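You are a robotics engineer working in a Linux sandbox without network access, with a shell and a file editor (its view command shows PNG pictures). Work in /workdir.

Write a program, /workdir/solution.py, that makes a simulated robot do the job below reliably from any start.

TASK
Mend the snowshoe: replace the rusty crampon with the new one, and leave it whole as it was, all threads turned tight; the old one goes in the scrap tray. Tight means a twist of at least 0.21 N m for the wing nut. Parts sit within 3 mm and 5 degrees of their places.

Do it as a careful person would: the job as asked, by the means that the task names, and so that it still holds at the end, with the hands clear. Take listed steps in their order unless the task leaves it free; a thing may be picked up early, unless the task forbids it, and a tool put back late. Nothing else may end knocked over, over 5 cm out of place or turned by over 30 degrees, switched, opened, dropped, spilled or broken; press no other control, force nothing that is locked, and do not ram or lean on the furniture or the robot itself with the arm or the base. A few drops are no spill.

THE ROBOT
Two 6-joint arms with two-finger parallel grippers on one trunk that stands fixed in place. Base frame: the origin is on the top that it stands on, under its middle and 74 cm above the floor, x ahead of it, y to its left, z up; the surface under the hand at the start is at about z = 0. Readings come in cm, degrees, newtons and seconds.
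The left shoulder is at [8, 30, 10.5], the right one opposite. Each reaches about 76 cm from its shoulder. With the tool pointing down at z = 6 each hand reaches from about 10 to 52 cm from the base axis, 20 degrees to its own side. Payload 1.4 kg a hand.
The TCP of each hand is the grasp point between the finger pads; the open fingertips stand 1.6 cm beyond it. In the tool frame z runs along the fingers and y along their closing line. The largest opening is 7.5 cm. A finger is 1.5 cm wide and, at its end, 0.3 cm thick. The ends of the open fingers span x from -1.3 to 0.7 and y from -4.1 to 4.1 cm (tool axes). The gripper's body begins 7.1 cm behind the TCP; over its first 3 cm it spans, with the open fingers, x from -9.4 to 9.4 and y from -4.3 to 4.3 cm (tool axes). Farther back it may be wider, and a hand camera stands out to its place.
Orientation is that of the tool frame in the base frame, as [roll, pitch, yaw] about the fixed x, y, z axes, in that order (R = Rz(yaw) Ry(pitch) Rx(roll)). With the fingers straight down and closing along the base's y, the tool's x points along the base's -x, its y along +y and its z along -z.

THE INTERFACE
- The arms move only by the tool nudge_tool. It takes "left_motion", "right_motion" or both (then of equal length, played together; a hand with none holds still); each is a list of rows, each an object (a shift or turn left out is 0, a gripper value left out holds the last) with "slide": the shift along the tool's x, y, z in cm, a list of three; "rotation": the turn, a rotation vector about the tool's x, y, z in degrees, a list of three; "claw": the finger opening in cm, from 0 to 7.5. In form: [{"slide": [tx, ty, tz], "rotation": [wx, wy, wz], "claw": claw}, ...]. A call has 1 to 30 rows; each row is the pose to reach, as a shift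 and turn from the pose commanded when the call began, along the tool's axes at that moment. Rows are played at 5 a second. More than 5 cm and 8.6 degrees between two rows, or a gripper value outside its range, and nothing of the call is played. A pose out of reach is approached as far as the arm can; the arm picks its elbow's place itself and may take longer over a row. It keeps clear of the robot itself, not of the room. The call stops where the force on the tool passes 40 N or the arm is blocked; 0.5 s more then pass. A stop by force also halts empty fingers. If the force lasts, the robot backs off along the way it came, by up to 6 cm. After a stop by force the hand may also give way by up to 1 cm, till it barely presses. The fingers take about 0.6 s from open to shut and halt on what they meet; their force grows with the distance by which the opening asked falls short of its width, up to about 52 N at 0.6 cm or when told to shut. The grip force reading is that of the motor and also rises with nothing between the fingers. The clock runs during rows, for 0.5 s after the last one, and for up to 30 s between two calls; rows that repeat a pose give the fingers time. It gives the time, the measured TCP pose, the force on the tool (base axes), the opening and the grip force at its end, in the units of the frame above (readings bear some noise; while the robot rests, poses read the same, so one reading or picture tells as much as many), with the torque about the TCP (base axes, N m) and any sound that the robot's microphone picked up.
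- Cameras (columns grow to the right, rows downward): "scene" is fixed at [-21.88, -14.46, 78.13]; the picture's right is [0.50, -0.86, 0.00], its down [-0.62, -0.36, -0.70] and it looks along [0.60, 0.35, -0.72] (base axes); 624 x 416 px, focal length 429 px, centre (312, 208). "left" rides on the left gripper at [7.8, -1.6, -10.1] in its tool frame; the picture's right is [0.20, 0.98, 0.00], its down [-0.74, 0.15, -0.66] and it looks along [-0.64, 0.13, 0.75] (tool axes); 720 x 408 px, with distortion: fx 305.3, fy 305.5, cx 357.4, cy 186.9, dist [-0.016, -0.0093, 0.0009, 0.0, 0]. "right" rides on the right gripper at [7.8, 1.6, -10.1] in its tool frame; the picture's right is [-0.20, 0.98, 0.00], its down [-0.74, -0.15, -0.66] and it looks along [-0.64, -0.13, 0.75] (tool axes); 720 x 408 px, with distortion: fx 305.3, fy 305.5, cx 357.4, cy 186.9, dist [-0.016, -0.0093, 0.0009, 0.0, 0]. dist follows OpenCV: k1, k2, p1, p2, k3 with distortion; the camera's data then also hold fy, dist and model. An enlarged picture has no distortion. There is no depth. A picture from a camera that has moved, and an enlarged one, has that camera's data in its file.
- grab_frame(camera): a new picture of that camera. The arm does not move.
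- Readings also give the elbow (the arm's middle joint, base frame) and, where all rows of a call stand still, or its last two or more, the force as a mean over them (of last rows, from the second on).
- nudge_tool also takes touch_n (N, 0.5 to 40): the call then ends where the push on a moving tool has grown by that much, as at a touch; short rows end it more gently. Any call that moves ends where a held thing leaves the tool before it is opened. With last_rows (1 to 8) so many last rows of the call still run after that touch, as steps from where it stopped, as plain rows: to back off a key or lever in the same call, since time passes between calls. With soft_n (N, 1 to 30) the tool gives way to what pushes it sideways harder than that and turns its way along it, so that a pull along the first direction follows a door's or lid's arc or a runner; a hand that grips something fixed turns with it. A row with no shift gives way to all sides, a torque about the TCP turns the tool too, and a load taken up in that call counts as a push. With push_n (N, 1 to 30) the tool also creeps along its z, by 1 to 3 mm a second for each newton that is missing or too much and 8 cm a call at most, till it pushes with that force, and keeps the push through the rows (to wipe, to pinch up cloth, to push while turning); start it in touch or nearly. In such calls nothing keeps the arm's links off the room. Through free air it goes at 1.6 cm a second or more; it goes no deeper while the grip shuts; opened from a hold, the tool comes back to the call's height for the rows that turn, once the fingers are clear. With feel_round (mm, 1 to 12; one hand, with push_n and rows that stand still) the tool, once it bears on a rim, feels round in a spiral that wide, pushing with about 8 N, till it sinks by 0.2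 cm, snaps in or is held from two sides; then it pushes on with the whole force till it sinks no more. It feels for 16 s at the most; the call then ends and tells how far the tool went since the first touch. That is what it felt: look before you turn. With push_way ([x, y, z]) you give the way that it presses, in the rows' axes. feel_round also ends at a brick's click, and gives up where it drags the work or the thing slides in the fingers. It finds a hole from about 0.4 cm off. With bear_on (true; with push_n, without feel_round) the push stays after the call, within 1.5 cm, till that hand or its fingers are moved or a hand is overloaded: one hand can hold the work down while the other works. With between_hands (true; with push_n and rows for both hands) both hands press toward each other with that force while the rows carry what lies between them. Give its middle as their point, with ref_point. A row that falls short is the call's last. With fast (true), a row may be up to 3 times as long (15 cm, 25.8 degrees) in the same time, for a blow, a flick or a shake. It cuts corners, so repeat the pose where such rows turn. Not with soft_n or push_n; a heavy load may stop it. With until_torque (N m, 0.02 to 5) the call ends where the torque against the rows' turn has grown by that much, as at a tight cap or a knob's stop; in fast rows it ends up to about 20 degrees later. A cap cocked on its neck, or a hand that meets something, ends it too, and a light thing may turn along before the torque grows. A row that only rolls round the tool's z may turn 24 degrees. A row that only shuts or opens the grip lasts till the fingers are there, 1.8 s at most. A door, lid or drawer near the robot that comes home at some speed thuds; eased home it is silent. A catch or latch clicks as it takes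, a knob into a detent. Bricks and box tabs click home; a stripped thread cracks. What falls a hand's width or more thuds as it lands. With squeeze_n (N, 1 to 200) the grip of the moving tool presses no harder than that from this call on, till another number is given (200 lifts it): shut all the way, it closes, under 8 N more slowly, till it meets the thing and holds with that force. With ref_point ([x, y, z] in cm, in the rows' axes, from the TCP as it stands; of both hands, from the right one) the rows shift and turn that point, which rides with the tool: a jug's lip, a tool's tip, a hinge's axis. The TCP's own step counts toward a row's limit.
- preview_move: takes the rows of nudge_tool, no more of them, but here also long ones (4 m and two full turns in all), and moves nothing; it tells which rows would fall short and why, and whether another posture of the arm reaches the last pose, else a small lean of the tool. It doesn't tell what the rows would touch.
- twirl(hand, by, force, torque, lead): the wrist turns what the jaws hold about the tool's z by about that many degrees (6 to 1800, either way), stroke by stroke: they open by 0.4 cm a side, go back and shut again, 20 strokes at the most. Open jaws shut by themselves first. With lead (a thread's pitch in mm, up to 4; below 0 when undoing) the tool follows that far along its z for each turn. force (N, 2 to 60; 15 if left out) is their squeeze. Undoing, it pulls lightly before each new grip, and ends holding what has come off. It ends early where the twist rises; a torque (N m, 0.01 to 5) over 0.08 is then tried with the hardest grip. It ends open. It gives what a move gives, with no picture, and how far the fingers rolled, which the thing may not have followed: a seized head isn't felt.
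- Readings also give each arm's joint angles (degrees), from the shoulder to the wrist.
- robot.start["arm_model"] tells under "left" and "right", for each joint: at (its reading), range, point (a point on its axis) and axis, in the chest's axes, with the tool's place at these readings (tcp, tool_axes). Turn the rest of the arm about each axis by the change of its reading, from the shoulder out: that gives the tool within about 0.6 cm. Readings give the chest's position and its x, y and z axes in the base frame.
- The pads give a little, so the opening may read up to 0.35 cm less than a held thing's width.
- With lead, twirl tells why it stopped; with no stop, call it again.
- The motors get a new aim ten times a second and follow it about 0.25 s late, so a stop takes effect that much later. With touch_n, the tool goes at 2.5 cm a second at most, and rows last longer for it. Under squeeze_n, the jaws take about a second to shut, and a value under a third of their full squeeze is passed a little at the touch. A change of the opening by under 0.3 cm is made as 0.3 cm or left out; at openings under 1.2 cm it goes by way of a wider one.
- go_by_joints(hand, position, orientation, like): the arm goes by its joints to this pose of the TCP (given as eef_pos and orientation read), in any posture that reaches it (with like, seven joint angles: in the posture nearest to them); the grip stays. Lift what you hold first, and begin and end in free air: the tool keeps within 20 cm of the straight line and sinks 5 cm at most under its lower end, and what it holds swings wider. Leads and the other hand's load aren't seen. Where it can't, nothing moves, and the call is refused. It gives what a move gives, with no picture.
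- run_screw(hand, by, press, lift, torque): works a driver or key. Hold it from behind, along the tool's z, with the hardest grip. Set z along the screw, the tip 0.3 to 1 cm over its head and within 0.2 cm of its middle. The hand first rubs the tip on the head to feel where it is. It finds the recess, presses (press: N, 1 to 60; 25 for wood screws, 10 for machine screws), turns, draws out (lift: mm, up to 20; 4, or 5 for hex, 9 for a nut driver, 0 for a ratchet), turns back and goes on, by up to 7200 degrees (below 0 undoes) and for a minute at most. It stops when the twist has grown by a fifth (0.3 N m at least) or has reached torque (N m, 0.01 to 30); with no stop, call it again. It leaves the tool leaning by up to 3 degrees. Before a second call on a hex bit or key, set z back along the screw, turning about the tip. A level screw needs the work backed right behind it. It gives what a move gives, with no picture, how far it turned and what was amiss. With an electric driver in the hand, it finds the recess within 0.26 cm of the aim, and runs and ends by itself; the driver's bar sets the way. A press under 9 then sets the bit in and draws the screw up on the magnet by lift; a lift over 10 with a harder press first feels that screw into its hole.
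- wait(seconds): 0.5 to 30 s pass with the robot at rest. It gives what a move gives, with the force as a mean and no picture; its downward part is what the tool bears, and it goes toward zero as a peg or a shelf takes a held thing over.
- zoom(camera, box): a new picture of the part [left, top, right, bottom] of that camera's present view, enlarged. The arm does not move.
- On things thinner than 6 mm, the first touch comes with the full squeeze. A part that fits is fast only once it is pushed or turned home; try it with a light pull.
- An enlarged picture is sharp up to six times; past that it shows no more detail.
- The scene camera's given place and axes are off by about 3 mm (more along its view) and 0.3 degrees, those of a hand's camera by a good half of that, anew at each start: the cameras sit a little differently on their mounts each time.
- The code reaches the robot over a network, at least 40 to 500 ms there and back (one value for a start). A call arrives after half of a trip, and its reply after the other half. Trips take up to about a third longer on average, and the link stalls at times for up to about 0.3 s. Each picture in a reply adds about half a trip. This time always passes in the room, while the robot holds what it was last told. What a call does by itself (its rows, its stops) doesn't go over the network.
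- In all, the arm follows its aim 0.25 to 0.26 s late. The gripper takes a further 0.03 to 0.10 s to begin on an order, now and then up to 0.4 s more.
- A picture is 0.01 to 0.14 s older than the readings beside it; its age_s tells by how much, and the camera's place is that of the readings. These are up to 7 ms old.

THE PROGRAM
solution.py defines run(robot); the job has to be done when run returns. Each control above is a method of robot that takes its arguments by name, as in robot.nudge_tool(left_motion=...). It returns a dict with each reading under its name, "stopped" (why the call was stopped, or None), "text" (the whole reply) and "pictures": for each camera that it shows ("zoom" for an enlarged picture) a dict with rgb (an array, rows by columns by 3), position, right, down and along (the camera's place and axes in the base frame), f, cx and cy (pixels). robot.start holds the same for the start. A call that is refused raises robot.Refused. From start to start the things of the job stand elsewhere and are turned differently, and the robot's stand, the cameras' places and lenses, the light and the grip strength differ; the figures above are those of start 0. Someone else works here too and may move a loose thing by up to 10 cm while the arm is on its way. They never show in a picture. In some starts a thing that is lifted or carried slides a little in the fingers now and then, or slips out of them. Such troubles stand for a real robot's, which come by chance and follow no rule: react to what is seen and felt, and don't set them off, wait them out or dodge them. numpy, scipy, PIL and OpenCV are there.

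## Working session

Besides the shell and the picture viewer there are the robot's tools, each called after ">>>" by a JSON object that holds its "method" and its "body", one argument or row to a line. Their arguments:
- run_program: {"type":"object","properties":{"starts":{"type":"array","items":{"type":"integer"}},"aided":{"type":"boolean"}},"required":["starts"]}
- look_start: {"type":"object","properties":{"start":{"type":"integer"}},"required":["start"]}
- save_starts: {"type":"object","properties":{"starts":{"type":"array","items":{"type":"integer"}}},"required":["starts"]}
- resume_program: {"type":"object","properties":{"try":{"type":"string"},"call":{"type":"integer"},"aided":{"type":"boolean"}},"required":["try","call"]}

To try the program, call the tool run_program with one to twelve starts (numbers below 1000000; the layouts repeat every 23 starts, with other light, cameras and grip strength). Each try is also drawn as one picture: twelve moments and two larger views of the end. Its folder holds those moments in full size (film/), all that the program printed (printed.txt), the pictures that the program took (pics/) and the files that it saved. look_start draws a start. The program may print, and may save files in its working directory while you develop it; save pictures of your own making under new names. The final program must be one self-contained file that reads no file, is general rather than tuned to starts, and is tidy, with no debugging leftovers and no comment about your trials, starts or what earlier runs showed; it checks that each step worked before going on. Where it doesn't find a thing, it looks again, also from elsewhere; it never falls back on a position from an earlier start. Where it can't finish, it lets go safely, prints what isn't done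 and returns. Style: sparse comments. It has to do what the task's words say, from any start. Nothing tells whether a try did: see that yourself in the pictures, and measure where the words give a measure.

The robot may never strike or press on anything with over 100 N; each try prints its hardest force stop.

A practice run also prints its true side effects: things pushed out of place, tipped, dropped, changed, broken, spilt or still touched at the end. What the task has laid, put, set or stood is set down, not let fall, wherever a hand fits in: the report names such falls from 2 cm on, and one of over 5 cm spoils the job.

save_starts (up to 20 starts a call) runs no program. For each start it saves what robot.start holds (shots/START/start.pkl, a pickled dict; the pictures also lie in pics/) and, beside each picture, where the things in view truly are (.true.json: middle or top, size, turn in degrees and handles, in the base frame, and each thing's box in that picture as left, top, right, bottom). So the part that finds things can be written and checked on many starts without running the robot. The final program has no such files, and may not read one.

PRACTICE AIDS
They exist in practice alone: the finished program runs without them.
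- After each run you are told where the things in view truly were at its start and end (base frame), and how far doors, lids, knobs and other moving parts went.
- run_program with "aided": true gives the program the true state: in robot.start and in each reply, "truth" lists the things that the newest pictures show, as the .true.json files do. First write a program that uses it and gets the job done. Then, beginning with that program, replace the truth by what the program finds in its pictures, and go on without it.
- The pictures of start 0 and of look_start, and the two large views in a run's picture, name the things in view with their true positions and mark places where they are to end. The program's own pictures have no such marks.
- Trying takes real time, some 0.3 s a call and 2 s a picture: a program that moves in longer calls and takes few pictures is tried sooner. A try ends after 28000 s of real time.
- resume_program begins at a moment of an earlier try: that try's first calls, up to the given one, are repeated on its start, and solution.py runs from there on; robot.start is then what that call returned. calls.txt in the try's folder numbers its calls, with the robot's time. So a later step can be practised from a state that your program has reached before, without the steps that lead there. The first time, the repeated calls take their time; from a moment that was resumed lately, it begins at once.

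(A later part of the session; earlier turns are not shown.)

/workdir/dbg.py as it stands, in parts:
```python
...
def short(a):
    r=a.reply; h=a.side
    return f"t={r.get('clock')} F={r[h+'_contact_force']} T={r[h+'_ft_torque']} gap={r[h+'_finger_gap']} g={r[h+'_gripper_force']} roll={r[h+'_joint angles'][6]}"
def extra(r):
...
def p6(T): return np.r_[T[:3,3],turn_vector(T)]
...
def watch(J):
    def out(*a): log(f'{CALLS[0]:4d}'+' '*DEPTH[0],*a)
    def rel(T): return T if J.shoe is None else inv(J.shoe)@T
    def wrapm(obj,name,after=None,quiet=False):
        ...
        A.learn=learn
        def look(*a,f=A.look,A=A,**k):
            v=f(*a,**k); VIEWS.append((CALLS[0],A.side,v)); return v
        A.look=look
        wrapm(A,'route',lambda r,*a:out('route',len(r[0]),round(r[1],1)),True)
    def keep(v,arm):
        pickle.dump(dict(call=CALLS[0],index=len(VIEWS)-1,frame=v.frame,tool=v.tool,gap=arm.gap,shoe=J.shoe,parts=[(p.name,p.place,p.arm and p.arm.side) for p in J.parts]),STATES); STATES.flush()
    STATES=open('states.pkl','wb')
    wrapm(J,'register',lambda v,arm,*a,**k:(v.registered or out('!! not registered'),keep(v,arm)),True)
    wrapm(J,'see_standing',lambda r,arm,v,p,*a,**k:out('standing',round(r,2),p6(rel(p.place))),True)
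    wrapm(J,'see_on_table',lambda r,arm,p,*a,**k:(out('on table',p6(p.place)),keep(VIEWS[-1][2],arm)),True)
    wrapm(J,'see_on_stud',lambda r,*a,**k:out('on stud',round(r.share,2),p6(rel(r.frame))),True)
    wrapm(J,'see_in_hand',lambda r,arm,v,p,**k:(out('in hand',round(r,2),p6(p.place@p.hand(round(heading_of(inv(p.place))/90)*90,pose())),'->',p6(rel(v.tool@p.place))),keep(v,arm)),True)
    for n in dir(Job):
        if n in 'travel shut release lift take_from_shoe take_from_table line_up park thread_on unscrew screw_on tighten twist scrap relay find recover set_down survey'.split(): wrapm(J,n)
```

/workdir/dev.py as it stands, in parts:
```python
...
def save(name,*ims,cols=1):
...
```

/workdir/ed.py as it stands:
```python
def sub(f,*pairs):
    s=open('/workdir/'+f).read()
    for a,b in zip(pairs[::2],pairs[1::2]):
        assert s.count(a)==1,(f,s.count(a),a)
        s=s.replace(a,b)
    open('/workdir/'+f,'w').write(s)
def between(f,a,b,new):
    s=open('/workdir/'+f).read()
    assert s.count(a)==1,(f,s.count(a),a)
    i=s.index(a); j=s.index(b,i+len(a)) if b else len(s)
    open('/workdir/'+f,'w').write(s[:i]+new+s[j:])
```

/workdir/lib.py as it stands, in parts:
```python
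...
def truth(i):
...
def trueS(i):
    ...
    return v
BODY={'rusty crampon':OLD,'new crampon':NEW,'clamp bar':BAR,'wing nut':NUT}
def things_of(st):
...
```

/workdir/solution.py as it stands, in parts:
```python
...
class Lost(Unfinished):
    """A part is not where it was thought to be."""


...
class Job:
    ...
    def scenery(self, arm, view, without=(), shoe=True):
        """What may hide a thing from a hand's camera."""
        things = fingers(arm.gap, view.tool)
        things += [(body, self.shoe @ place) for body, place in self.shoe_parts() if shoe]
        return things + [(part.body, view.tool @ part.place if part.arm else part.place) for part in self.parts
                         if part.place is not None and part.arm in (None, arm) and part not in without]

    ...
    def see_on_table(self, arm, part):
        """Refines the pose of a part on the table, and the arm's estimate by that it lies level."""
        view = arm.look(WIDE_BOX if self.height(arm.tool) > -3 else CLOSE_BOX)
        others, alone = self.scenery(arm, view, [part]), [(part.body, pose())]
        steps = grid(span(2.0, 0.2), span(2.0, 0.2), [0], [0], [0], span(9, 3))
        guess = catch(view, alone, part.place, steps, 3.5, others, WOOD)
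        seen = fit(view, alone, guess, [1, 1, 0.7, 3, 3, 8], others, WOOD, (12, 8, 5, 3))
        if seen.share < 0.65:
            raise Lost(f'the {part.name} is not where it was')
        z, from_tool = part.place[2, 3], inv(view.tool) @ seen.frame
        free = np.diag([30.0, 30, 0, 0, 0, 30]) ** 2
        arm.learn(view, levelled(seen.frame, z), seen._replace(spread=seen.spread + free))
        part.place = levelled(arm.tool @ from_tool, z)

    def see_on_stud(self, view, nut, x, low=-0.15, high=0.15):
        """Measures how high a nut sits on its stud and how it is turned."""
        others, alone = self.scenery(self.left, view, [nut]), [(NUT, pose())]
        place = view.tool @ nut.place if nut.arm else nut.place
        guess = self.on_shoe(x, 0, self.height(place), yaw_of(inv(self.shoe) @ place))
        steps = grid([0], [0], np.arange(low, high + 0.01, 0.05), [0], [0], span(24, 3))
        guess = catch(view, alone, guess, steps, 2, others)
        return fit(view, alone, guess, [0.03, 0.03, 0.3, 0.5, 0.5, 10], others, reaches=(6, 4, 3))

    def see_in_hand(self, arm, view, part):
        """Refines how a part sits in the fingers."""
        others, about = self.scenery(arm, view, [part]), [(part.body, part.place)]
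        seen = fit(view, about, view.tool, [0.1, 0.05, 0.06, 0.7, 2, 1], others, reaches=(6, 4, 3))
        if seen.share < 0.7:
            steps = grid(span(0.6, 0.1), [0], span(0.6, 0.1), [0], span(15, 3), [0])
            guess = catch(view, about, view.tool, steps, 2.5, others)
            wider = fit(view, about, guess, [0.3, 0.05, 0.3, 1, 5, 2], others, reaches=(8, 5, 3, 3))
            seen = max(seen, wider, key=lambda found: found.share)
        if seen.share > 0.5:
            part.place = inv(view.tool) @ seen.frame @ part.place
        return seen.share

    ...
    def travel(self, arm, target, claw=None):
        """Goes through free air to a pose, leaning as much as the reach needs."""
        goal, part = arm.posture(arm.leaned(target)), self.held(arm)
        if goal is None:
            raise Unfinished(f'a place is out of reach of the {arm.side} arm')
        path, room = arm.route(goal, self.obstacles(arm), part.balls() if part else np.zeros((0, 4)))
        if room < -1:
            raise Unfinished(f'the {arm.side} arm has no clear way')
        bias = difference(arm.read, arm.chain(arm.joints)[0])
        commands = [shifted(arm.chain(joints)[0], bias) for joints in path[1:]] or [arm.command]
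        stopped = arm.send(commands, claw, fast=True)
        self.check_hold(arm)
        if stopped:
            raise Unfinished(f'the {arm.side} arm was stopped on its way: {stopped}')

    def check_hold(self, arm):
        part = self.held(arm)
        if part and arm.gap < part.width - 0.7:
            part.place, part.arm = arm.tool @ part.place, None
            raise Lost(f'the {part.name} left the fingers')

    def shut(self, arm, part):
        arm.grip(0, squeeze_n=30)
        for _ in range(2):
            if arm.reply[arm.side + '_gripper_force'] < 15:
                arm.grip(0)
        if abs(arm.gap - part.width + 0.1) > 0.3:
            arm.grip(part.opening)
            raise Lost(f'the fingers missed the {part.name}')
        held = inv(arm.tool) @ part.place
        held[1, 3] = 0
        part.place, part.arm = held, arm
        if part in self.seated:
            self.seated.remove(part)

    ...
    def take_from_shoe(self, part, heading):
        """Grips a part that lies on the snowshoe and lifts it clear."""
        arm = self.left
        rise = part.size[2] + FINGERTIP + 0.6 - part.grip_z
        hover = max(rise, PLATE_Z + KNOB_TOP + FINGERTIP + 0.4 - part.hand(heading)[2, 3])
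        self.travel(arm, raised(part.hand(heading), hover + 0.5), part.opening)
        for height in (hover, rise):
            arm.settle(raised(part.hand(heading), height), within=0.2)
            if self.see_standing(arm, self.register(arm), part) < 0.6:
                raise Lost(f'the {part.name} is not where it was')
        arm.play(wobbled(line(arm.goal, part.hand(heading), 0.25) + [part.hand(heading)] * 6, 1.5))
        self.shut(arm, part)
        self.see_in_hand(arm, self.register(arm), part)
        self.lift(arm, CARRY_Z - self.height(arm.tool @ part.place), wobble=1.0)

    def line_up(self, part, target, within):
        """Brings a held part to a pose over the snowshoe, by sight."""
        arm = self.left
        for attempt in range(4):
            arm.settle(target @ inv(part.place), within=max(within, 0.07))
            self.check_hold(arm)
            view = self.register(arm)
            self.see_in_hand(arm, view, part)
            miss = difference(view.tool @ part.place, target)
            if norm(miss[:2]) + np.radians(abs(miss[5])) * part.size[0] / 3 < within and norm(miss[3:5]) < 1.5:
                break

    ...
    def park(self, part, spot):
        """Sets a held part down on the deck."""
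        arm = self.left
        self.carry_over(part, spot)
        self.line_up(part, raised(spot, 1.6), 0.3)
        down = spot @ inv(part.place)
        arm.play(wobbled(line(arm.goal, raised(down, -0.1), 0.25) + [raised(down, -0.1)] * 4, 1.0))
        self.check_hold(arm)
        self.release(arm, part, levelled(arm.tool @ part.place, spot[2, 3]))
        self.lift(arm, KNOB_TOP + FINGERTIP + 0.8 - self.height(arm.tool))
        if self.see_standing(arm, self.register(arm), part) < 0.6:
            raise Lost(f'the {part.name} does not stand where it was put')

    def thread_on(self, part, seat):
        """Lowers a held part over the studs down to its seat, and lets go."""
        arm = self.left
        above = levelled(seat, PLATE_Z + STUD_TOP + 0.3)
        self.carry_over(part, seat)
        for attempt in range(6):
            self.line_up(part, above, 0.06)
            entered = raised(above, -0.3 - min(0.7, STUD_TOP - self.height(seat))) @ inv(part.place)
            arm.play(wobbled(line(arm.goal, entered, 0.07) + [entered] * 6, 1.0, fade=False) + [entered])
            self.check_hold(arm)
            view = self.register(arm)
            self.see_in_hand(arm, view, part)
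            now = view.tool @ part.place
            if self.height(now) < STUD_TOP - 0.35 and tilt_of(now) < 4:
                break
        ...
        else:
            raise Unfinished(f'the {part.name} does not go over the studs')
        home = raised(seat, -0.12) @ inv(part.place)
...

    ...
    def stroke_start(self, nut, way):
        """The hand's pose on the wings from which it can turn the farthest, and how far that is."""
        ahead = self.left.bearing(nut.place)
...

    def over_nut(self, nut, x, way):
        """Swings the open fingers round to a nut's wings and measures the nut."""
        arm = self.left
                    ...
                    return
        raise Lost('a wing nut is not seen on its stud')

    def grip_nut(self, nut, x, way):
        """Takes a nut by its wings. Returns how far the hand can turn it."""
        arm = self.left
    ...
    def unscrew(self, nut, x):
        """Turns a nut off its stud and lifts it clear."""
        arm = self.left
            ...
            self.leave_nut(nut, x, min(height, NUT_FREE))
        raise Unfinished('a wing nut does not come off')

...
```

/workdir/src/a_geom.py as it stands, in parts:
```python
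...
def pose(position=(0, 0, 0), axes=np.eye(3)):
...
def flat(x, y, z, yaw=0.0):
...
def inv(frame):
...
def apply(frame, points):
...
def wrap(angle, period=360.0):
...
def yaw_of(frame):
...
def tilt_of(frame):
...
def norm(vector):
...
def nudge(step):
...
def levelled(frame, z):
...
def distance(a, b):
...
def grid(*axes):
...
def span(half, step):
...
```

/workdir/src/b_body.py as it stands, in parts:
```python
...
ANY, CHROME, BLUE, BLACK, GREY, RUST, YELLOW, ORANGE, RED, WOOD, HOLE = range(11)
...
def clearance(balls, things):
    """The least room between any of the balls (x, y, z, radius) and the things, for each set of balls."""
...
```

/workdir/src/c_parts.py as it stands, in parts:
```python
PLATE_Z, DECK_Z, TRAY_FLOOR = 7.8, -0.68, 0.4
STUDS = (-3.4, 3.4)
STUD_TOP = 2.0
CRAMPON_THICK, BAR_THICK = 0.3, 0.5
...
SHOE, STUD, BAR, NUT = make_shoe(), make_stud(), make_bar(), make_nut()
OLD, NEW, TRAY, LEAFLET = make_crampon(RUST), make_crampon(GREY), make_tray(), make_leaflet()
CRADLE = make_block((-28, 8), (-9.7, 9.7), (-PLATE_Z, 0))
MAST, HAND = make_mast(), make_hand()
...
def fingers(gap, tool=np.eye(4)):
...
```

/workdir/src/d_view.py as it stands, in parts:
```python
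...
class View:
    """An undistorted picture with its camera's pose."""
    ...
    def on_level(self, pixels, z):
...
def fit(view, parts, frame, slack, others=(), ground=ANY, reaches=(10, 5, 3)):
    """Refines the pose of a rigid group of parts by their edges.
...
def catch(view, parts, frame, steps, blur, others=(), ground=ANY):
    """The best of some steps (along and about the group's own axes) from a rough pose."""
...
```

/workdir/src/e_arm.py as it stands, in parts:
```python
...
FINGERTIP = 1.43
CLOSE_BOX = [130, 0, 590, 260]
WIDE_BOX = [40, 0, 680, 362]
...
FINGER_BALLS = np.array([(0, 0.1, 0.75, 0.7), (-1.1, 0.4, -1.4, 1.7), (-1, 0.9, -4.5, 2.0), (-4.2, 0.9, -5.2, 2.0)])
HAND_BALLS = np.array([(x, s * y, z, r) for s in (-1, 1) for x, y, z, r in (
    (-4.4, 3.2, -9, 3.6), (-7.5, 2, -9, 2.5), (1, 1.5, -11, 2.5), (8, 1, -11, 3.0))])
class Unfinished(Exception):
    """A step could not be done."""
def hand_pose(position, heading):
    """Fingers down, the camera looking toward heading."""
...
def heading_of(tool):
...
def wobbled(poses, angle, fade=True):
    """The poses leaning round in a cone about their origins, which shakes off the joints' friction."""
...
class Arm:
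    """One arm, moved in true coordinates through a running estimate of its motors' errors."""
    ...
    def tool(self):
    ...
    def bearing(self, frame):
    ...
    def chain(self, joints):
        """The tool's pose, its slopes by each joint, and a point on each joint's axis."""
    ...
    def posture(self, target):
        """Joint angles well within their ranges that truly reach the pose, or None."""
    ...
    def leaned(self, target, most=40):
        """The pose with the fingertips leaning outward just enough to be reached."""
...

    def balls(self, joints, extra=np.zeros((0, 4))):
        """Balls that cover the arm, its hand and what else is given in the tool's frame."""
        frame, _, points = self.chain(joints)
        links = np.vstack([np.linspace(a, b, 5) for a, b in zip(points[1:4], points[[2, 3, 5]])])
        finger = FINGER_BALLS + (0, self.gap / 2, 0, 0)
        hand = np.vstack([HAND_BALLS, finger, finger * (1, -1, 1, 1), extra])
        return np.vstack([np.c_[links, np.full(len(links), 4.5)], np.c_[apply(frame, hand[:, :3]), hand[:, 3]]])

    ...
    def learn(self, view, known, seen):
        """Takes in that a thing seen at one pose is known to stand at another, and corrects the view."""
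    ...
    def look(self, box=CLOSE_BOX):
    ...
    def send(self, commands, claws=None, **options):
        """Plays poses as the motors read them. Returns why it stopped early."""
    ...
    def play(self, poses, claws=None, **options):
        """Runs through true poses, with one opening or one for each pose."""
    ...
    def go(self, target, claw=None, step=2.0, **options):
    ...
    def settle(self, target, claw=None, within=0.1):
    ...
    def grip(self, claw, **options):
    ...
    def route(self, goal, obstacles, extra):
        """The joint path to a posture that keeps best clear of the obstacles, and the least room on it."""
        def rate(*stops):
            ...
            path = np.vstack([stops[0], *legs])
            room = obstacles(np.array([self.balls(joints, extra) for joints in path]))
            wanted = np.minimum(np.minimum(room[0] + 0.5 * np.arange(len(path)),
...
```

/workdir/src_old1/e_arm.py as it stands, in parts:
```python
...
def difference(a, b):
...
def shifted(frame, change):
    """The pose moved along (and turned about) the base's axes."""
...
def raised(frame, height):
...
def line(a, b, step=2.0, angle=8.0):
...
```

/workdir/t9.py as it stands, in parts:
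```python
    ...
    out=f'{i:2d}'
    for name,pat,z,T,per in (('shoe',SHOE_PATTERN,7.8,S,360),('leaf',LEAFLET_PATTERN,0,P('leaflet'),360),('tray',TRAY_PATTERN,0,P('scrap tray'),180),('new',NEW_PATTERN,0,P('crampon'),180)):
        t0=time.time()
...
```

```bash
cd /workdir; python3 - <<'E'
from ed import *
sub('src/e_arm.py','''    def balls(self, joints, extra=np.zeros((0, 4))):
        """Balls that cover the arm, its hand and what else is given in the tool's frame."""
        frame, _, points = self.chain(joints)
        links = np.vstack([np.linspace(a, b, 5) for a, b in zip(points[1:4], points[[2, 3, 5]])])
        finger = FINGER_BALLS + (0, self.gap / 2, 0, 0)
        hand = np.vstack([HAND_BALLS, finger, finger * (1, -1, 1, 1), extra])
''','''    def finger_balls(self):
        finger = FINGER_BALLS + (0, self.gap / 2, 0, 0)
        return np.vstack([finger, finger * (1, -1, 1, 1)])

    def balls(self, joints, *extra):
        """Balls that cover the arm up to its fingers, and what else is given in the tool's frame."""
        frame, _, points = self.chain(joints)
        links = np.vstack([np.linspace(a, b, 5) for a, b in zip(points[1:4], points[[2, 3, 5]])])
        hand = np.vstack([HAND_BALLS, *extra])
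''','self.balls(joints, extra) for','self.balls(joints, *extra) for')
E
cat > src/g_job.py <<'E'


# ---------------------------------------------------------------- the job

NUT_SEAT = CRAMPON_THICK + BAR_THICK
NUT_PITCH = 0.1
NUT_FREE = 1.36
TIGHT = 0.3
KNOB_TOP = 2.55
CARRY_Z = 3.1
CLEAR_Z = 6.0
SWING = 110

Grip = namedtuple('Grip', 'width opening z headings')
CRAMPON_GRIP = Grip(5.4, 7.0, 0.33 + FINGERTIP, (0, 180))
BAR_GRIP = Grip(1.58, 3.4, 1.0 + FINGERTIP, (90, 270, 0, 180))
NUT_GRIP = Grip(3.0, 3.9, 1.32 + FINGERTIP, (90, 270))


class Lost(Unfinished):
    """A part is not where it was thought to be."""


class Part:
    """A loose thing. place is its pose in the room, or in the tool's frame while an arm holds it."""

    def __init__(self, name, body, size, grip=None):
        self.name, self.body, self.size, self.grip = name, body, np.array(size, float), grip
        self.place = self.arm = None

    def hand(self, heading, place=None):
        return (self.place if place is None else place) @ hand_pose((0, 0, self.grip.z), heading)

    def underside(self, place):
        return apply(place, grid((-0.5, 0.5), (-0.5, 0.5), [0]) * self.size)

    def balls(self, place):
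        radius = min(self.size[1:]) / 2 + 0.2
        points = grid(*[np.linspace(radius - half, half - radius, int(half / radius) + 1) if half > radius else [0]
                        for half in self.size[:2] / 2], [radius - 0.2])
        return np.c_[apply(place, points), np.full(len(points), radius)]


class Job:
    def __init__(self, robot):
        self.robot = robot
        self.left, self.right = Arm(robot, 'left'), Arm(robot, 'right')
        self.shoe = None
        self.old = Part('rusty crampon', OLD, (10.8, 5.4, 2.1), CRAMPON_GRIP)
        self.new = Part('new crampon', NEW, (10.8, 5.4, 2.1), CRAMPON_GRIP)
        self.bar = Part('clamp bar', BAR, (9.2, 2.1, 2.25), BAR_GRIP)
        self.nuts = [Part('wing nut', NUT, (3.0, 1.73, 2.48), NUT_GRIP) for _ in STUDS]
        self.tray = Part('scrap tray', TRAY, (16, 12, 3.2))
        self.leaflet = Part('leaflet', LEAFLET, (42, 19.3, 26.5))
        self.parts = [self.old, self.new, self.bar, *self.nuts, self.tray, self.leaflet]
        self.seated = []

    def on_shoe(self, x, y, z, yaw=0.0):
        return self.shoe @ flat(x, y, z, yaw)

    def height(self, frame):
        return frame[2, 3] - PLATE_Z

    def held(self, arm):
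        return next((part for part in self.parts if part.arm is arm), None)

    def standing(self, without=()):
        return [(part.body, part.place) for part in self.parts
                if part.place is not None and not part.arm and part not in without]

    def shoe_parts(self, frame):
        return [] if frame is None else [(SHOE, frame)] + [(STUD, frame @ pose((x, 0, 0))) for x in STUDS]

    # -------- seeing

    def scenery(self, arm, view, without=(), shoe=True):
        """What may hide a thing from a hand's camera."""
        things = fingers(arm.gap, view.tool) + self.standing(without) + self.shoe_parts(self.shoe if shoe else None)
        return things + [(part.body, view.tool @ part.place) for part in self.parts
                         if part.arm is arm and part not in without]

    def register(self, rough=False):
        """Takes a picture and sets the left arm's estimate right by the snowshoe in it."""
        arm = self.left
        view = arm.look()
        parts = self.shoe_parts(pose()) + [(part.body, inv(self.shoe) @ part.place) for part in self.seated]
        others = self.scenery(arm, view, self.seated, shoe=False)
        seen = None if rough else fit(view, parts, self.shoe, [0.3, 0.3, 0.3, 1, 1, 1], others, reaches=(12, 6, 3))
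        if rough or seen.share < 0.7:
            pivot = pose(view.on_level(view.size / 2, PLATE_Z), view.frame[:3, :3])
            steps = grid(span(2.4, 0.15), span(2.4, 0.15), [0], [0], [0], span(3, 3))
            about = [(body, inv(pivot) @ self.shoe @ place) for body, place in parts]
            guess = catch(view, about, pivot, steps, 5, others) @ inv(pivot) @ self.shoe
            seen = fit(view, parts, guess, [1, 1, 1, 4, 4, 4], others, reaches=(18, 12, 8, 5, 3))
        view.registered = seen.share > 0.65
        if view.registered:
            arm.learn(view, self.shoe, seen)
        return view

    def see_standing(self, view, part, reach=0.3, angle=12):
        """Refines the pose of a part that stands level on the snowshoe."""
        others = self.scenery(self.left, view, [part])
        steps = grid(span(reach, 0.1), span(reach, 0.1), [0], [0], [0], span(angle, 4))
        guess = catch(view, [(part.body, pose())], part.place, steps, 2.5, others)
        seen = fit(view, [(part.body, pose())], guess, [0.3, 0.3, 0.03, 0.3, 0.3, 8], others, reaches=(6, 4, 3))
        if seen.share < 0.6:
            raise Lost(f'the {part.name} is not where it was')
        part.place = levelled(seen.frame, part.place[2, 3])
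        return seen.share

    def see_on_table(self, arm, part, box=CLOSE_BOX, reach=1.0):
        """Refines the pose of a part on the table, and the arm's estimate by that it lies level."""
        view = arm.look(box)
        others, alone = self.scenery(arm, view, [part]), [(part.body, pose())]
        steps = grid(span(reach, 0.2), span(reach, 0.2), [0], [0], [0], span(9, 3))
        guess = catch(view, alone, part.place, steps, 3.5, others, WOOD)
        seen = fit(view, alone, guess, [1, 1, 0.7, 3, 3, 8], others, WOOD, (12, 8, 5, 3))
        if part is self.new:
            other = fit(view, alone, seen.frame @ flat(0, 0, 0, 180), [1, 1, 0.7, 3, 3, 8], others, WOOD, (8, 5, 3))
            view.shares = seen.share, other.share
            seen = max(seen, other, key=lambda found: found.share)
        if seen.share < 0.6:
            raise Lost(f'the {part.name} is not where it was')
        z, from_tool = part.place[2, 3], inv(view.tool) @ seen.frame
        free = np.diag([30.0, 30, 0, 0, 0, 30]) ** 2
        arm.learn(view, levelled(seen.frame, z), seen._replace(spread=seen.spread + free))
        part.place = levelled(arm.tool @ from_tool, z)
        return view

    def see_on_stud(self, view, nut, x, low=-0.15, high=0.15):
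        """Measures how high a nut sits on its stud and how it is turned."""
        others, alone = self.scenery(self.left, view, [nut]), [(NUT, pose())]
        place = view.tool @ nut.place if nut.arm else nut.place
        guess = self.on_shoe(x, 0, self.height(place), yaw_of(inv(self.shoe) @ place))
        steps = grid([0], [0], np.arange(low, high + 0.01, 0.05), [0], [0], span(24, 3))
        guess = catch(view, alone, guess, steps, 2, others)
        return fit(view, alone, guess, [0.03, 0.03, 0.3, 0.5, 0.5, 10], others, reaches=(6, 4, 3))

    def see_in_hand(self, view, part):
        """Refines how a part sits in the fingers."""
        others, about = self.scenery(part.arm, view, [part]), [(part.body, part.place)]
        seen = fit(view, about, view.tool, [0.1, 0.05, 0.06, 0.7, 2, 1], others, reaches=(6, 4, 3))
        if seen.share < 0.7:
            steps = grid(span(0.6, 0.1), [0], span(0.6, 0.1), [0], span(15, 3), [0])
            guess = catch(view, about, view.tool, steps, 2.5, others)
            wider = fit(view, about, guess, [0.3, 0.05, 0.3, 1, 5, 2], others, reaches=(8, 5, 3, 3))
            seen = max(seen, wider, key=lambda found: found.share)
        if seen.share > 0.5:
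            part.place = inv(view.tool) @ seen.frame @ part.place
        return seen.share

    # -------- moving

    def obstacles(self, arm, without=()):
        """A function that tells the room around sets of balls."""
        things = self.shoe_parts(self.shoe) + self.standing(without) + [(MAST, pose())]
        things += [(CRADLE, self.shoe)] * (self.shoe is not None)
        other = self.right if arm is self.left else self.left
        others = other.balls(other.joints, other.finger_balls())

        def room(balls):
            apart = np.linalg.norm(balls[..., None, :3] - others[:, :3], axis=-1) - balls[..., None, 3] - others[:, 3]
            above = (balls[..., 2] - balls[..., 3]).min(-1) + 1
            return np.min([clearance(balls, things), apart.min((-2, -1)), above], axis=0)
        return room

    def room(self, arm, hand):
        """The room around the arm, fingers aside, with the hand at a pose; far below 0 if that is out of reach."""
        joints = arm.posture(hand)
        return -99 if joints is None else self.obstacles(arm)(arm.balls(joints))

    def travel(self, arm, target, claw=None):
        """Goes through free air to a pose, leaning as much as the reach needs."""
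        goal, part = arm.posture(arm.leaned(target)), self.held(arm)
        if goal is None:
            raise Unfinished(f'a place is out of reach of the {arm.side} arm')
        extra = [arm.finger_balls()] + ([part.balls(part.place)] if part else [])
        path, room = arm.route(goal, self.obstacles(arm), extra)
        if room < -1:
            raise Unfinished(f'the {arm.side} arm has no clear way')
        bias = difference(arm.read, arm.chain(arm.joints)[0])
        commands = [shifted(arm.chain(joints)[0], bias) for joints in path[1:]] or [arm.command]
        stopped = arm.send(commands, claw, fast=True)
        self.check_hold(arm)
        if stopped:
            raise Unfinished(f'the {arm.side} arm was stopped on its way: {stopped}')

    def rest(self, arm):
        outward = 1 if arm is self.left else -1
        place = apply(flat(*arm.points[0, :2], 0, 45 * outward), (24, 0, 15))
        self.travel(arm, hand_pose(place, -15 * outward))

    def lift(self, arm, rise, claw=None, wobble=0.0):
        if rise > 0:
            poses = [arm.leaned(step) for step in line(arm.goal, raised(arm.goal, rise), 0.25 if wobble else 1)]
            arm.play(wobbled(poses, wobble), claw)
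            self.check_hold(arm)

    def check_hold(self, arm):
        part = self.held(arm)
        if part and arm.gap < part.grip.width - 0.7:
            part.place, part.arm = arm.tool @ part.place, None
            raise Lost(f'the {part.name} left the fingers')

    def shut(self, arm, part):
        arm.grip(0, squeeze_n=60)
        for _ in range(2):
            if arm.reply[arm.side + '_gripper_force'] < 15:
                arm.grip(0)
        if abs(arm.gap - part.grip.width + 0.12) > 0.3:
            arm.grip(part.grip.opening)
            raise Lost(f'the fingers missed the {part.name}')
        held = inv(arm.tool) @ part.place
        held[1, 3] = 0
        part.place, part.arm = held, arm
        if part in self.seated:
            self.seated.remove(part)

    def release(self, part, place):
        arm, part.place, part.arm = part.arm, place, None
        arm.grip(part.grip.width + 0.9)

    def lower_onto(self, arm, part, heading):
        hand = part.hand(heading)
        arm.play(wobbled(line(arm.goal, hand, 0.25) + [hand] * 6, 1.5))
        self.shut(arm, part)

    # -------- on the snowshoe

    def shoe_headings(self, part, place):
        """The part's headings with which the left hand can work at a place on the snowshoe."""
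        arm = self.left
        return [heading for heading in part.grip.headings if self.room(arm, part.hand(heading, place)) > 1
                and self.room(arm, arm.leaned(raised(part.hand(heading, place), CARRY_Z), 5)) > 1]

    def take_from_shoe(self, part, heading):
        """Grips a part that lies on the snowshoe and lifts it clear."""
        arm = self.left
        rise = part.size[2] + FINGERTIP + 0.6 - part.grip.z
        hover = max(rise, KNOB_TOP + FINGERTIP + 0.4 - self.height(part.hand(heading)))
        self.travel(arm, raised(part.hand(heading), hover + 0.5), part.grip.opening)
        for height in (hover, rise):
            arm.settle(raised(part.hand(heading), height), within=0.2)
            self.see_standing(self.register(), part)
        self.lower_onto(arm, part, heading)
        self.see_in_hand(self.register(), part)
        self.lift(arm, CARRY_Z - self.height(arm.tool @ part.place), wobble=1.0)

    def line_up(self, part, target, within):
        """Brings a held part to a pose over the snowshoe, by sight."""
        arm = self.left
        for _ in range(4):
            arm.settle(target @ inv(part.place), within=max(within, 0.07))
            self.check_hold(arm)
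            view = self.register()
            self.see_in_hand(view, part)
            miss = difference(view.tool @ part.place, target)
            if norm(miss[:2]) + np.radians(abs(miss[5])) * part.size[0] / 3 < within and norm(miss[3:5]) < 1.5:
                break

    def carry_over(self, part, target):
        self.travel(self.left, levelled(target, PLATE_Z + CARRY_Z + 0.2) @ inv(part.place))

    def park(self, part, spot):
        """Sets a held part down on the deck."""
        arm = self.left
        self.carry_over(part, spot)
        self.line_up(part, raised(spot, 1.6), 0.3)
        down = raised(spot, -0.1) @ inv(part.place)
        arm.play(wobbled(line(arm.goal, down, 0.25) + [down] * 4, 1.0))
        self.check_hold(arm)
        self.release(part, levelled(arm.tool @ part.place, spot[2, 3]))
        self.lift(arm, KNOB_TOP + FINGERTIP + 0.8 - self.height(arm.tool))
        self.see_standing(self.register(), part)

    def thread_on(self, part, seat):
        """Lowers a held part over the studs down to its seat, and lets go."""
        arm = self.left
        above = levelled(seat, PLATE_Z + STUD_TOP + 0.3)
        self.carry_over(part, seat)
        for _ in range(6):
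            self.line_up(part, above, 0.06)
            entered = raised(above, -0.3 - min(0.7, STUD_TOP - self.height(seat))) @ inv(part.place)
            arm.play(wobbled(line(arm.goal, entered, 0.07) + [entered] * 6, 1.0, fade=False) + [entered])
            self.check_hold(arm)
            view = self.register()
            self.see_in_hand(view, part)
            now = view.tool @ part.place
            if self.height(now) < STUD_TOP - 0.35 and tilt_of(now) < 4:
                break
            self.lift(arm, 1.2)
        else:
            raise Unfinished(f'the {part.name} does not go over the studs')
        home = raised(seat, -0.12) @ inv(part.place)
        arm.play(wobbled(line(arm.goal, home, 0.12) + [home] * 8, 1.0))
        self.release(part, seat)
        self.lift(arm, max(KNOB_TOP, self.height(seat) + part.size[2]) + FINGERTIP + 0.5 - self.height(arm.tool))

    def check_seat(self, part, seat):
        view = self.register()
        seen = fit(view, [(part.body, pose())], seat, [0.3, 0.3, 0.3, 3, 3, 3], self.scenery(self.left, view, [part]))
        miss = difference(seen.frame, seat)
        if seen.share < 0.6 or norm(miss[:3]) > 0.22 or norm(miss[3:]) > 3:
            raise Lost(f'the {part.name} does not lie in its seat')
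        part.place = levelled(seen.frame, seat[2, 3])
        self.seated.append(part)
        return seen.share, miss

    # -------- on the table

    def table_headings(self, arm, part, place, headings):
        """Those of the headings with which an arm can grip a part at a place on the table, the roomiest first."""
        rooms = {heading: min(self.room(arm, part.hand(heading, place)),
                              self.room(arm, arm.leaned(raised(part.hand(heading, place), 5), 9)))
                 for heading in headings}
        return sorted((heading for heading in headings if rooms[heading] > 1), key=lambda h: -min(rooms[h], 3))

    def take_from_table(self, arm, part, heading):
        """Grips a part on the table and lifts it. Returns False if it proves to lie the other way round."""
        yaw = yaw_of(part.place)
        self.travel(arm, raised(part.hand(heading), 7), part.grip.opening)
        self.see_on_table(arm, part, WIDE_BOX, 3.0)
        for height in (3.5, 2.2):
            if abs(wrap(yaw_of(part.place) - yaw)) > 90:
                return False
            arm.settle(raised(part.hand(heading), height), within=0.2)
            self.see_on_table(arm, part)
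        self.lower_onto(arm, part, heading)
        self.see_in_hand(arm.look(), part)
        self.lift(arm, 3)
        return True

    def set_down(self, part, hand, floor):
        """Lowers a held part with the hand toward a pose until it lies on the floor given, and lets go."""
        arm = part.arm
        low = floor - part.underside(hand @ part.place)[:, 2].min()
        arm.settle(raised(hand, low + 3.5), within=0.3)
        self.check_hold(arm)
        down = raised(hand, floor - (hand @ part.place)[2, 3] - 0.3)
        down = raised(down, max(0, low - 1.5 - down[2, 3] + hand[2, 3]))
        arm.play(wobbled(line(arm.goal, down, 0.3) + [down] * 4, 1.0))
        arm.command = arm.read
        self.release(part, levelled(arm.tool @ part.place, floor))
        self.lift(arm, 5)

    def relay(self, part, headings):
        """Lays a part where the left hand can take it with one of the headings."""
        spots = [flat(x, y, 0, yaw) for x, y, yaw in grid(np.arange(14, 42, 3), np.arange(-20, 12, 3), span(165, 30))]
        spots.sort(key=lambda spot: distance(spot, part.place) + 3 * abs(distance(spot, pose(self.left.points[0])) - 38)
                   + abs(wrap(yaw_of(spot) - yaw_of(part.place))) / 15)
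        free = self.obstacles(self.left, [part])
        spots = [spot for spot in spots if free(part.balls(raised(spot, 4))) > 4]
        for arm in (self.right, self.left):
            for heading in self.table_headings(arm, part, part.place, part.grip.headings):
                for spot in spots:
                    if all(self.table_headings(*taker) for taker in (
                            (arm, part, spot, [heading]), (self.left, part, spot @ flat(0, 0, 0, 10), headings),
                            (self.left, part, spot @ flat(0, 0, 0, -10), headings))):
                        if self.take_from_table(arm, part, heading):
                            self.travel(arm, raised(spot, 4) @ inv(part.place))
                            self.see_in_hand(arm.look(), part)
                            self.set_down(part, arm.leaned(spot @ inv(part.place)), 0)
                            self.see_on_table(arm, part, WIDE_BOX)
                        return arm
        raise Unfinished(f'the {part.name} is out of reach')

    def fetch(self, part, seat):
        """Gets a part from the table into the left hand, in a grip that suits its seat."""
        headings = self.shoe_headings(part, seat)
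        for _ in range(5):
            direct = self.table_headings(self.left, part, part.place, headings)
            if not direct:
                if self.relay(part, headings) is self.right:
                    self.rest(self.right)
            elif self.take_from_table(self.left, part, direct[0]):
                return
        raise Unfinished(f'the {part.name} cannot be taken')

    def over_tray(self, part):
        """The hand's pose that lays a held part in the tray with the least lean and enough room."""
        arm, options = part.arm, []
        for x, side, yaw, rise in grid(span(1.5, 1.5), (0, 180), span(24, 12), (0, 1, 2)):
            hand = arm.leaned(self.tray.place @ flat(x, 0, TRAY_FLOOR + rise, side + yaw) @ inv(part.place))
            if np.abs(part.underside(inv(self.tray.place) @ hand @ part.place)[:, 0]).max() < 7:
                drop = rise + np.ptp(part.underside(hand @ part.place)[:, 2]) / 2
                room = min(self.room(arm, hand), self.room(arm, arm.leaned(raised(hand, 6))))
                options.append((drop + 2 * max(2 - room, 0) + abs(yaw) / 30 + abs(x) / 5, rise, hand))
        cost, rise, hand = min(options, key=lambda option: option[0])
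        if cost > 12:
            raise Unfinished('the scrap tray is out of reach')
        return hand, TRAY_FLOOR + rise

    def scrap(self, part):
        """Lays a held part in the tray."""
        arm = part.arm
        for height, reach in ((8, 3.0), (6, 1.0)):
            self.travel(arm, raised(self.over_tray(part)[0], height))
            self.see_in_hand(self.see_on_table(arm, self.tray, WIDE_BOX, reach), part)
        self.set_down(part, *self.over_tray(part))

    # -------- wing nuts

    def stroke_start(self, nut, way):
        """The hand's pose on the wings from which it can turn the farthest, and how far that is."""
        ahead = self.left.bearing(nut.place)
        start = (way * (yaw_of(nut.place) + 90 - ahead) + SWING) % 180 - SWING
        return hand_pose(nut.place[:3, 3] + (0, 0, nut.grip.z), ahead + way * start), SWING - 10 - start

    def over_nut(self, nut, x, way):
        """Swings the open fingers round to a nut's wings and measures the nut."""
        arm = self.left
        for attempt in range(3):
            hand, _ = self.stroke_start(nut, way)
            hover = raised(hand, max(KNOB_TOP + FINGERTIP + 0.6 - self.height(hand), 0))
            if distance(arm.tool, hover) > 2.5:
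                self.travel(arm, raised(hover, CLEAR_Z - self.height(hover)), 5.0)
            start = raised(arm.goal, max(hover[2, 3] - arm.goal[2, 3], 0))
            angle = wrap(heading_of(hover) - arm.bearing(hover)) - wrap(heading_of(start) - arm.bearing(hover))
            swing = [shifted(hover, (0, 0, 0, 0, 0, -a)) for a in np.linspace(angle, 0, int(abs(angle) / 20) + 2)]
            arm.play([start] + swing, [nut.grip.opening] + [5.0] * len(swing), fast=True)
            seen = self.see_on_stud(self.register(), nut, x, -0.15 - 0.3 * attempt, 0.15 + 0.3 * attempt)
            if seen.share > 0.6:
                nut.place = self.on_shoe(x, 0, self.height(seen.frame), yaw_of(inv(self.shoe) @ seen.frame))
                if abs(difference(self.stroke_start(nut, way)[0], arm.tool)[5]) < 25:
                    return
        raise Lost('a wing nut is not seen on its stud')

    def grip_nut(self, nut, x, way):
        """Takes a nut by its wings. Returns how far the hand can turn it."""
        arm = self.left
        self.over_nut(nut, x, way)
        hand, angle = self.stroke_start(nut, way)
        if norm(difference(arm.tool, hand)[:2]) > 0.25:
            arm.settle(pose((*hand[:2, 3], arm.goal[2, 3]), hand[:3, :3]), within=0.15)
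        arm.play([pose((*hand[:2, 3], arm.goal[2, 3]), hand[:3, :3]), raised(hand, 0.1)], nut.grip.opening)
        self.shut(arm, nut)
        return angle

    def twist(self, x, angle, step, press=0.0, **options):
        arm, axis = self.left, self.on_shoe(x, 0, 0)
        start = inv(axis) @ arm.tool
        return arm.play([axis @ flat(0, 0, a / 360 * NUT_PITCH - press, a) @ start
                         for a in np.linspace(0, angle, int(np.ceil(abs(angle) / step)) + 1)[1:]], **options)

    def leave_nut(self, nut, x, height):
        self.release(nut, self.on_shoe(x, 0, height, yaw_of(inv(self.shoe) @ self.left.tool @ nut.place)))

    def unscrew(self, nut, x):
        """Turns a nut off its stud and lifts it clear."""
        arm = self.left
        for _ in range(30):
            angle = self.grip_nut(nut, x, 1)
            height = self.height(arm.tool @ nut.place) + angle / 360 * NUT_PITCH
            self.twist(x, angle, 15, fast=True)
            if height > NUT_FREE - 0.07:
                low = arm.goal
                arm.go(raised(low, 0.8), step=0.3)
                seen = self.see_on_stud(self.register(), nut, x, -0.4, 0.2)
                if seen.share > 0.5 and self.height(seen.frame) > NUT_FREE + 0.2:
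                    self.lift(arm, CARRY_Z - self.height(seen.frame), wobble=1.0)
                    return
                arm.go(low, step=0.4)
            self.leave_nut(nut, x, min(height, NUT_FREE))
        raise Unfinished('a wing nut does not come off')

    def tighten(self, nut, x):
        """Turns a nut down its stud until it twice in a row resists with the full twist."""
        arm, stops = self.left, 0
        for _ in range(30):
            angle = self.grip_nut(nut, x, -1)
            height, before = self.height(arm.tool @ nut.place), arm.joints[5]
            stopped = self.twist(x, -angle, 7.5, 0.25 * (height > NUT_FREE - 0.15), until_torque=TIGHT)
            turned = abs(arm.joints[5] - before)
            height = max(height - turned / 360 * NUT_PITCH, NUT_SEAT)
            self.leave_nut(nut, x, height)
            stops = stops + 1 if stopped and height < NUT_SEAT + 0.12 else 0
            if stops >= 2 and turned < 20:
                self.lift(arm, CLEAR_Z - self.height(arm.tool))
                return
        raise Unfinished('a wing nut does not turn tight')
E
python3 - <<'E'
from ed import *
between('dbg.py',"    wrapm(J,'register'",None,'''    wrapm(J,'register',lambda v,*a,**k:(v.registered or out('!! not registered'),keep(v,J.left)),True)
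    wrapm(J,'see_standing',lambda r,v,p,*a,**k:out('standing',round(r,2),p6(rel(p.place))),True)
    wrapm(J,'see_on_table',lambda r,arm,p,*a,**k:(out('on table',p.name,p6(p.place),getattr(r,'shares','')),keep(VIEWS[-1][2],arm)),True)
    wrapm(J,'see_on_stud',lambda r,*a,**k:out('on stud',round(r.share,2),p6(rel(r.frame))),True)
    wrapm(J,'check_seat',lambda r,*a,**k:out('seat',r),True)
    wrapm(J,'see_in_hand',lambda r,v,p,**k:(out('in hand',round(r,2),p6(p.place@p.hand(round(heading_of(inv(p.place))/90)*90,pose())),'->',p6(rel(v.tool@p.place))),keep(v,p.arm)),True)
    for n in dir(Job):
        if n in 'travel rest shut release lift take_from_shoe take_from_table line_up park thread_on unscrew tighten twist scrap relay fetch find recover set_down survey'.split(): wrapm(J,n)
def truly(robot,name):
    o=[t for t in robot.start['truth'] if t['name']==name and t['yaw']!=45]
    return flat(*o[0]['centre'][:2],0,o[0]['yaw']) if o else None
''')
sub('lib.py',"'wing nut':NUT}","'wing nut':NUT,'scrap tray':TRAY,'leaflet':LEAFLET}")
E
cat > t10.py <<'E'
from lib import *
class R: pass
for i in range(23):
    r=R(); r.start=start(i); J=Job(r); t=truth(i); S=J.shoe=trueS(i)
    def P(n): o=[o for o in t[n] if o['yaw']!=45][0]; return flat(*o['centre'][:2],0,o['yaw'])
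    J.tray.place,J.new.place,J.leaflet.place=P('scrap tray'),P('crampon'),P('leaflet')
    for A in (J.left,J.right):
        o=1 if A is J.left else -1
        H=hand_pose(apply(flat(*A.points[0,:2],0,45*o),(24,0,15)),-15*o); q=A.posture(H); assert q is not None
        A.reply=dict(A.reply); A.reply[A.side+'_joint angles']=list(np.insert(q,2,0))
    hs=J.shoe_headings(J.old,S)
    J.old.place=inv(J.old.hand(hs[0],pose())); J.old.arm=J.left
    t0=time.time(); hand,fl=J.over_tray(J.old); dt=time.time()-t0
    print(i,hs,'tray',(inv(J.tray.place)@hand)[:2,3].round(1),round(wrap(heading_of(hand)-yaw_of(J.tray.place))),'lean',round(180-tilt_of(hand)),fl,'room',round(J.room(J.left,hand),1),'drop',round(np.ptp(J.old.underside(hand@J.old.place)[:,2])/2,1),round(dt,1),
      'new L',J.table_headings(J.left,J.new,J.new.place,hs),'R',J.table_headings(J.right,J.new,J.new.place,(0,180)), 'bar',J.shoe_headings(J.bar,J.on_shoe(0,0,.3)),J.shoe_headings(J.bar,J.on_shoe(-19.5,0,DECK_Z)))
E
python3 t10.py
```

```text
0 [0, 180] tray [0. 0.] -155 lean 20 1.4 room 1.7 drop 1.3 1.6 new L [0] R [180] bar [90, 0, 180] [90, 180]
1 [0, 180] tray [0. 0.] -180 lean 0 0.4 room 2.4 drop 0.0 0.7 new L [0] R [0] bar [90, 0, 180] [90, 0, 180]
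2 [0] tray [0. 0.] -180 lean 0 0.4 room 4.4 drop 0.0 0.7 new L [] R [180] bar [90, 0] [90, 0, 180]
3 [0, 180] tray [0. 0.] -180 lean 0 0.4 room 2.4 drop 0.0 0.4 new L [] R [180] bar [90, 0, 180] [90, 0, 180]
4 [0] tray [0. 0.] -180 lean 0 0.4 room 2.4 drop 0.0 0.7 new L [] R [0] bar [90, 0] [90, 0, 180]
5 [0, 180] tray [0. 0.] -180 lean 0 0.4 room 3.7 drop 0.0 0.7 new L [0] R [0] bar [90, 0, 180] [90, 0, 180]
6 [0, 180] tray [0. 0.] -180 lean 9 0.4 room 2.2 drop 0.9 1.0 new L [180] R [0] bar [90, 0, 180] [90, 0, 180]
7 [0, 180] tray [0. 0.] 180 lean 26 0.4 room 2.0 drop 2.4 1.6 new L [180] R [180] bar [90, 0, 180] [90, 180]
8 [0, 180] tray [0. 0.] -180 lean 2 0.4 room 2.1 drop 0.2 0.9 new L [0, 180] R [180] bar [90, 0, 180] [90, 180]
9 [0, 180] tray [0. 0.] -180 lean 2 0.4 room 2.2 drop 0.2 0.7 new L [] R [] bar [90, 0, 180] [90, 180]
10 [0, 180] tray [0. 0.] 24 lean 2 0.4 room 3.2 drop 0.2 1.2 new L [] R [] bar [90, 0, 180] [90, 0, 180]
11 [0] tray [0. 0.] 0 lean 0 0.4 room 2.7 drop 0.0 0.4 new L [] R [0] bar [90, 0] [90, 0, 180]
12 [0, 180] tray [0. 0.] -155 lean 14 0.4 room 1.6 drop 1.2 1.5 new L [180] R [0] bar [90, 0, 180] [90, 180]
13 [0, 180] tray [0. 0.] -155 lean 20 2.4 room 2.2 drop 1.6 1.5 new L [180] R [0] bar [90, 0, 180] [90, 180]
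14 [0] tray [0. 0.] -180 lean 0 0.4 room 2.4 drop 0.0 0.6 new L [] R [180] bar [90, 0] [90, 0, 180]
15 [0, 180] tray [0. 0.] 25 lean 14 0.4 room 3.0 drop 1.1 1.7 new L [] R [] bar [90, 0, 180] [90, 180]
16 [0, 180] tray [0. 0.] -180 lean 0 0.4 room 4.4 drop 0.0 0.8 new L [] R [180] bar [90, 0, 180] [90, 0, 180]
17 [0, 180] tray [0. 0.] 12 lean 0 0.4 room 3.3 drop 0.0 1.0 new L [0] R [180] bar [90, 0, 180] [90, 180]
18 [0] tray [0. 0.] -180 lean 0 0.4 room 2.4 drop 0.0 0.5 new L [] R [0] bar [90, 0] [90, 0, 180]
19 [0, 180] tray [0. 0.] 154 lean 26 0.4 room 0.2 drop 2.6 1.8 new L [] R [] bar [90, 0, 180] [90, 180]
20 [0, 180] tray [0. 0.] -180 lean 0 0.4 room 2.4 drop 0.0 0.7 new L [] R [180] bar [90, 0, 180] [90, 0, 180]
21 [0, 180] tray [0. 0.] -180 lean 0 0.4 room 4.4 drop 0.0 0.7 new L [0, 180] R [0] bar [90, 0, 180] [90, 0, 180]
22 [0] tray [0. 0.] -180 lean 0 0.4 room 3.0 drop 0.0 0.7 new L [] R [0] bar [90, 0] [90, 0, 180]
```

```bash
cd /workdir; cat > t11.py <<'E'
from lib import *
class R: pass
ims=[]
for i in (9,10,15,19):
    r=R(); r.start=start(i); J=Job(r); t=truth(i); S=J.shoe=trueS(i)
    def P(n): o=[o for o in t[n] if o['yaw']!=45][0]; return flat(*o['centre'][:2],0,o['yaw'])
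    J.tray.place,J.new.place,J.leaflet.place=P('scrap tray'),P('crampon'),P('leaflet')
    for A in (J.left,J.right):
        o=1 if A is J.left else -1
        H=hand_pose(apply(flat(*A.points[0,:2],0,45*o),(24,0,15)),-15*o); q=A.posture(H); assert q is not None
        A.reply=dict(A.reply); A.reply[A.side+'_joint angles']=list(np.insert(q,2,0))
    print(i,J.new.place[:2,3],yaw_of(J.new.place))
    for A in (J.left,J.right):
        for h in (0,180):
            out=[]
            for p in (-24,-12,0,12,24):
                H=J.new.hand(h)@nudge([0,0,0,0,p,0]); q=A.posture(H)
                if q is None: out.append('-'); continue
                b=A.balls(q)
                out.append(f"p{p}: m{clearance(b,[(MAST,pose())]):.1f} s{clearance(b,[(SHOE,S)]):.1f} c{clearance(b,[(CRADLE,S)]):.1f} all{J.room(A,H):.1f}")
            print('  ',A.side,h,' | '.join(out))
    v=View(r.start['pictures']['scene']); ims.append(v.rgb)
save('v/a.png',*ims,cols=2)
E
python3 t11.py
```

```text
9 [ 11.5 -10.6] 155.0
   left 0 - | - | - | - | p24: m-2.6 s8.9 c11.7 all-2.6
   left 180 p-24: m-3.2 s7.3 c10.2 all-3.2 | p-12: m-1.9 s6.9 c9.4 all-1.9 | p0: m-0.2 s6.3 c8.4 all-0.2 | p12: m1.6 s5.3 c7.0 all1.6 | -
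   right 0 - | - | - | - | -
   right 180 p-24: m-3.2 s7.3 c14.6 all-3.2 | p-12: m-1.9 s6.9 c13.9 all-1.9 | p0: m-0.2 s6.3 c13.2 all-0.2 | p12: m1.6 s5.3 c12.6 all1.6 | p24: m3.7 s4.6 c12.0 all2.8
10 [  9.4 -13.3] 131.0
   left 0 - | - | - | - | -
   left 180 p-24: m-3.7 s3.2 c8.0 all-3.7 | p-12: m-2.0 s2.9 c8.1 all-2.0 | p0: m0.1 s2.7 c6.9 all0.1 | - | -
   right 0 - | - | - | - | -
   right 180 - | - | - | p12: m2.5 s2.8 c8.4 all2.5 | p24: m5.1 s3.1 c8.5 all3.1
15 [ 8.9 -4.8] -127.00000000000001
   left 0 p-24: m-1.8 s-0.4 c4.2 all-1.8 | p-12: m-2.1 s2.2 c5.9 all-2.1 | p0: m-1.3 s4.5 c8.0 all-1.3 | p12: m-0.4 s6.4 c9.6 all-0.4 | p24: m0.2 s7.8 c8.7 all0.2
   left 180 - | - | - | - | -
   right 0 - | - | - | - | -
   right 180 - | - | p0: m-0.6 s3.4 c8.8 all-0.6 | p12: m0.9 s1.9 c6.7 all0.9 | p24: m1.6 s-0.4 c4.3 all-0.4
19 [14.9  4.5] -167.0
   left 0 p-24: m4.1 s-1.3 c-0.3 all-1.3 | p-12: m1.8 s1.2 c1.1 all1.1 | p0: m-0.3 s3.5 c2.9 all-0.3 | p12: m-2.0 s5.5 c5.0 all-2.0 | p24: m-3.4 s6.5 c7.3 all-3.4
   left 180 p-24: m-4.5 s3.0 c7.0 all-4.5 | p-12: m-2.2 s2.6 c5.0 all-2.2 | p0: m-0.3 s2.0 c3.3 all-0.3 | p12: m1.5 s0.3 c1.9 all0.3 | p24: m4.2 s-1.8 c0.8 all-1.8
   right 0 - | - | - | - | -
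   right 180 p-24: m-4.4 s3.0 c7.0 all-4.4 | p-12: m-2.2 s2.6 c5.0 all-2.2 | p0: m-0.3 s2.0 c3.3 all-0.3 | p12: m1.5 s0.3 c1.9 all0.3 | p24: m4.2 s-1.8 c0.8 all-1.8
```

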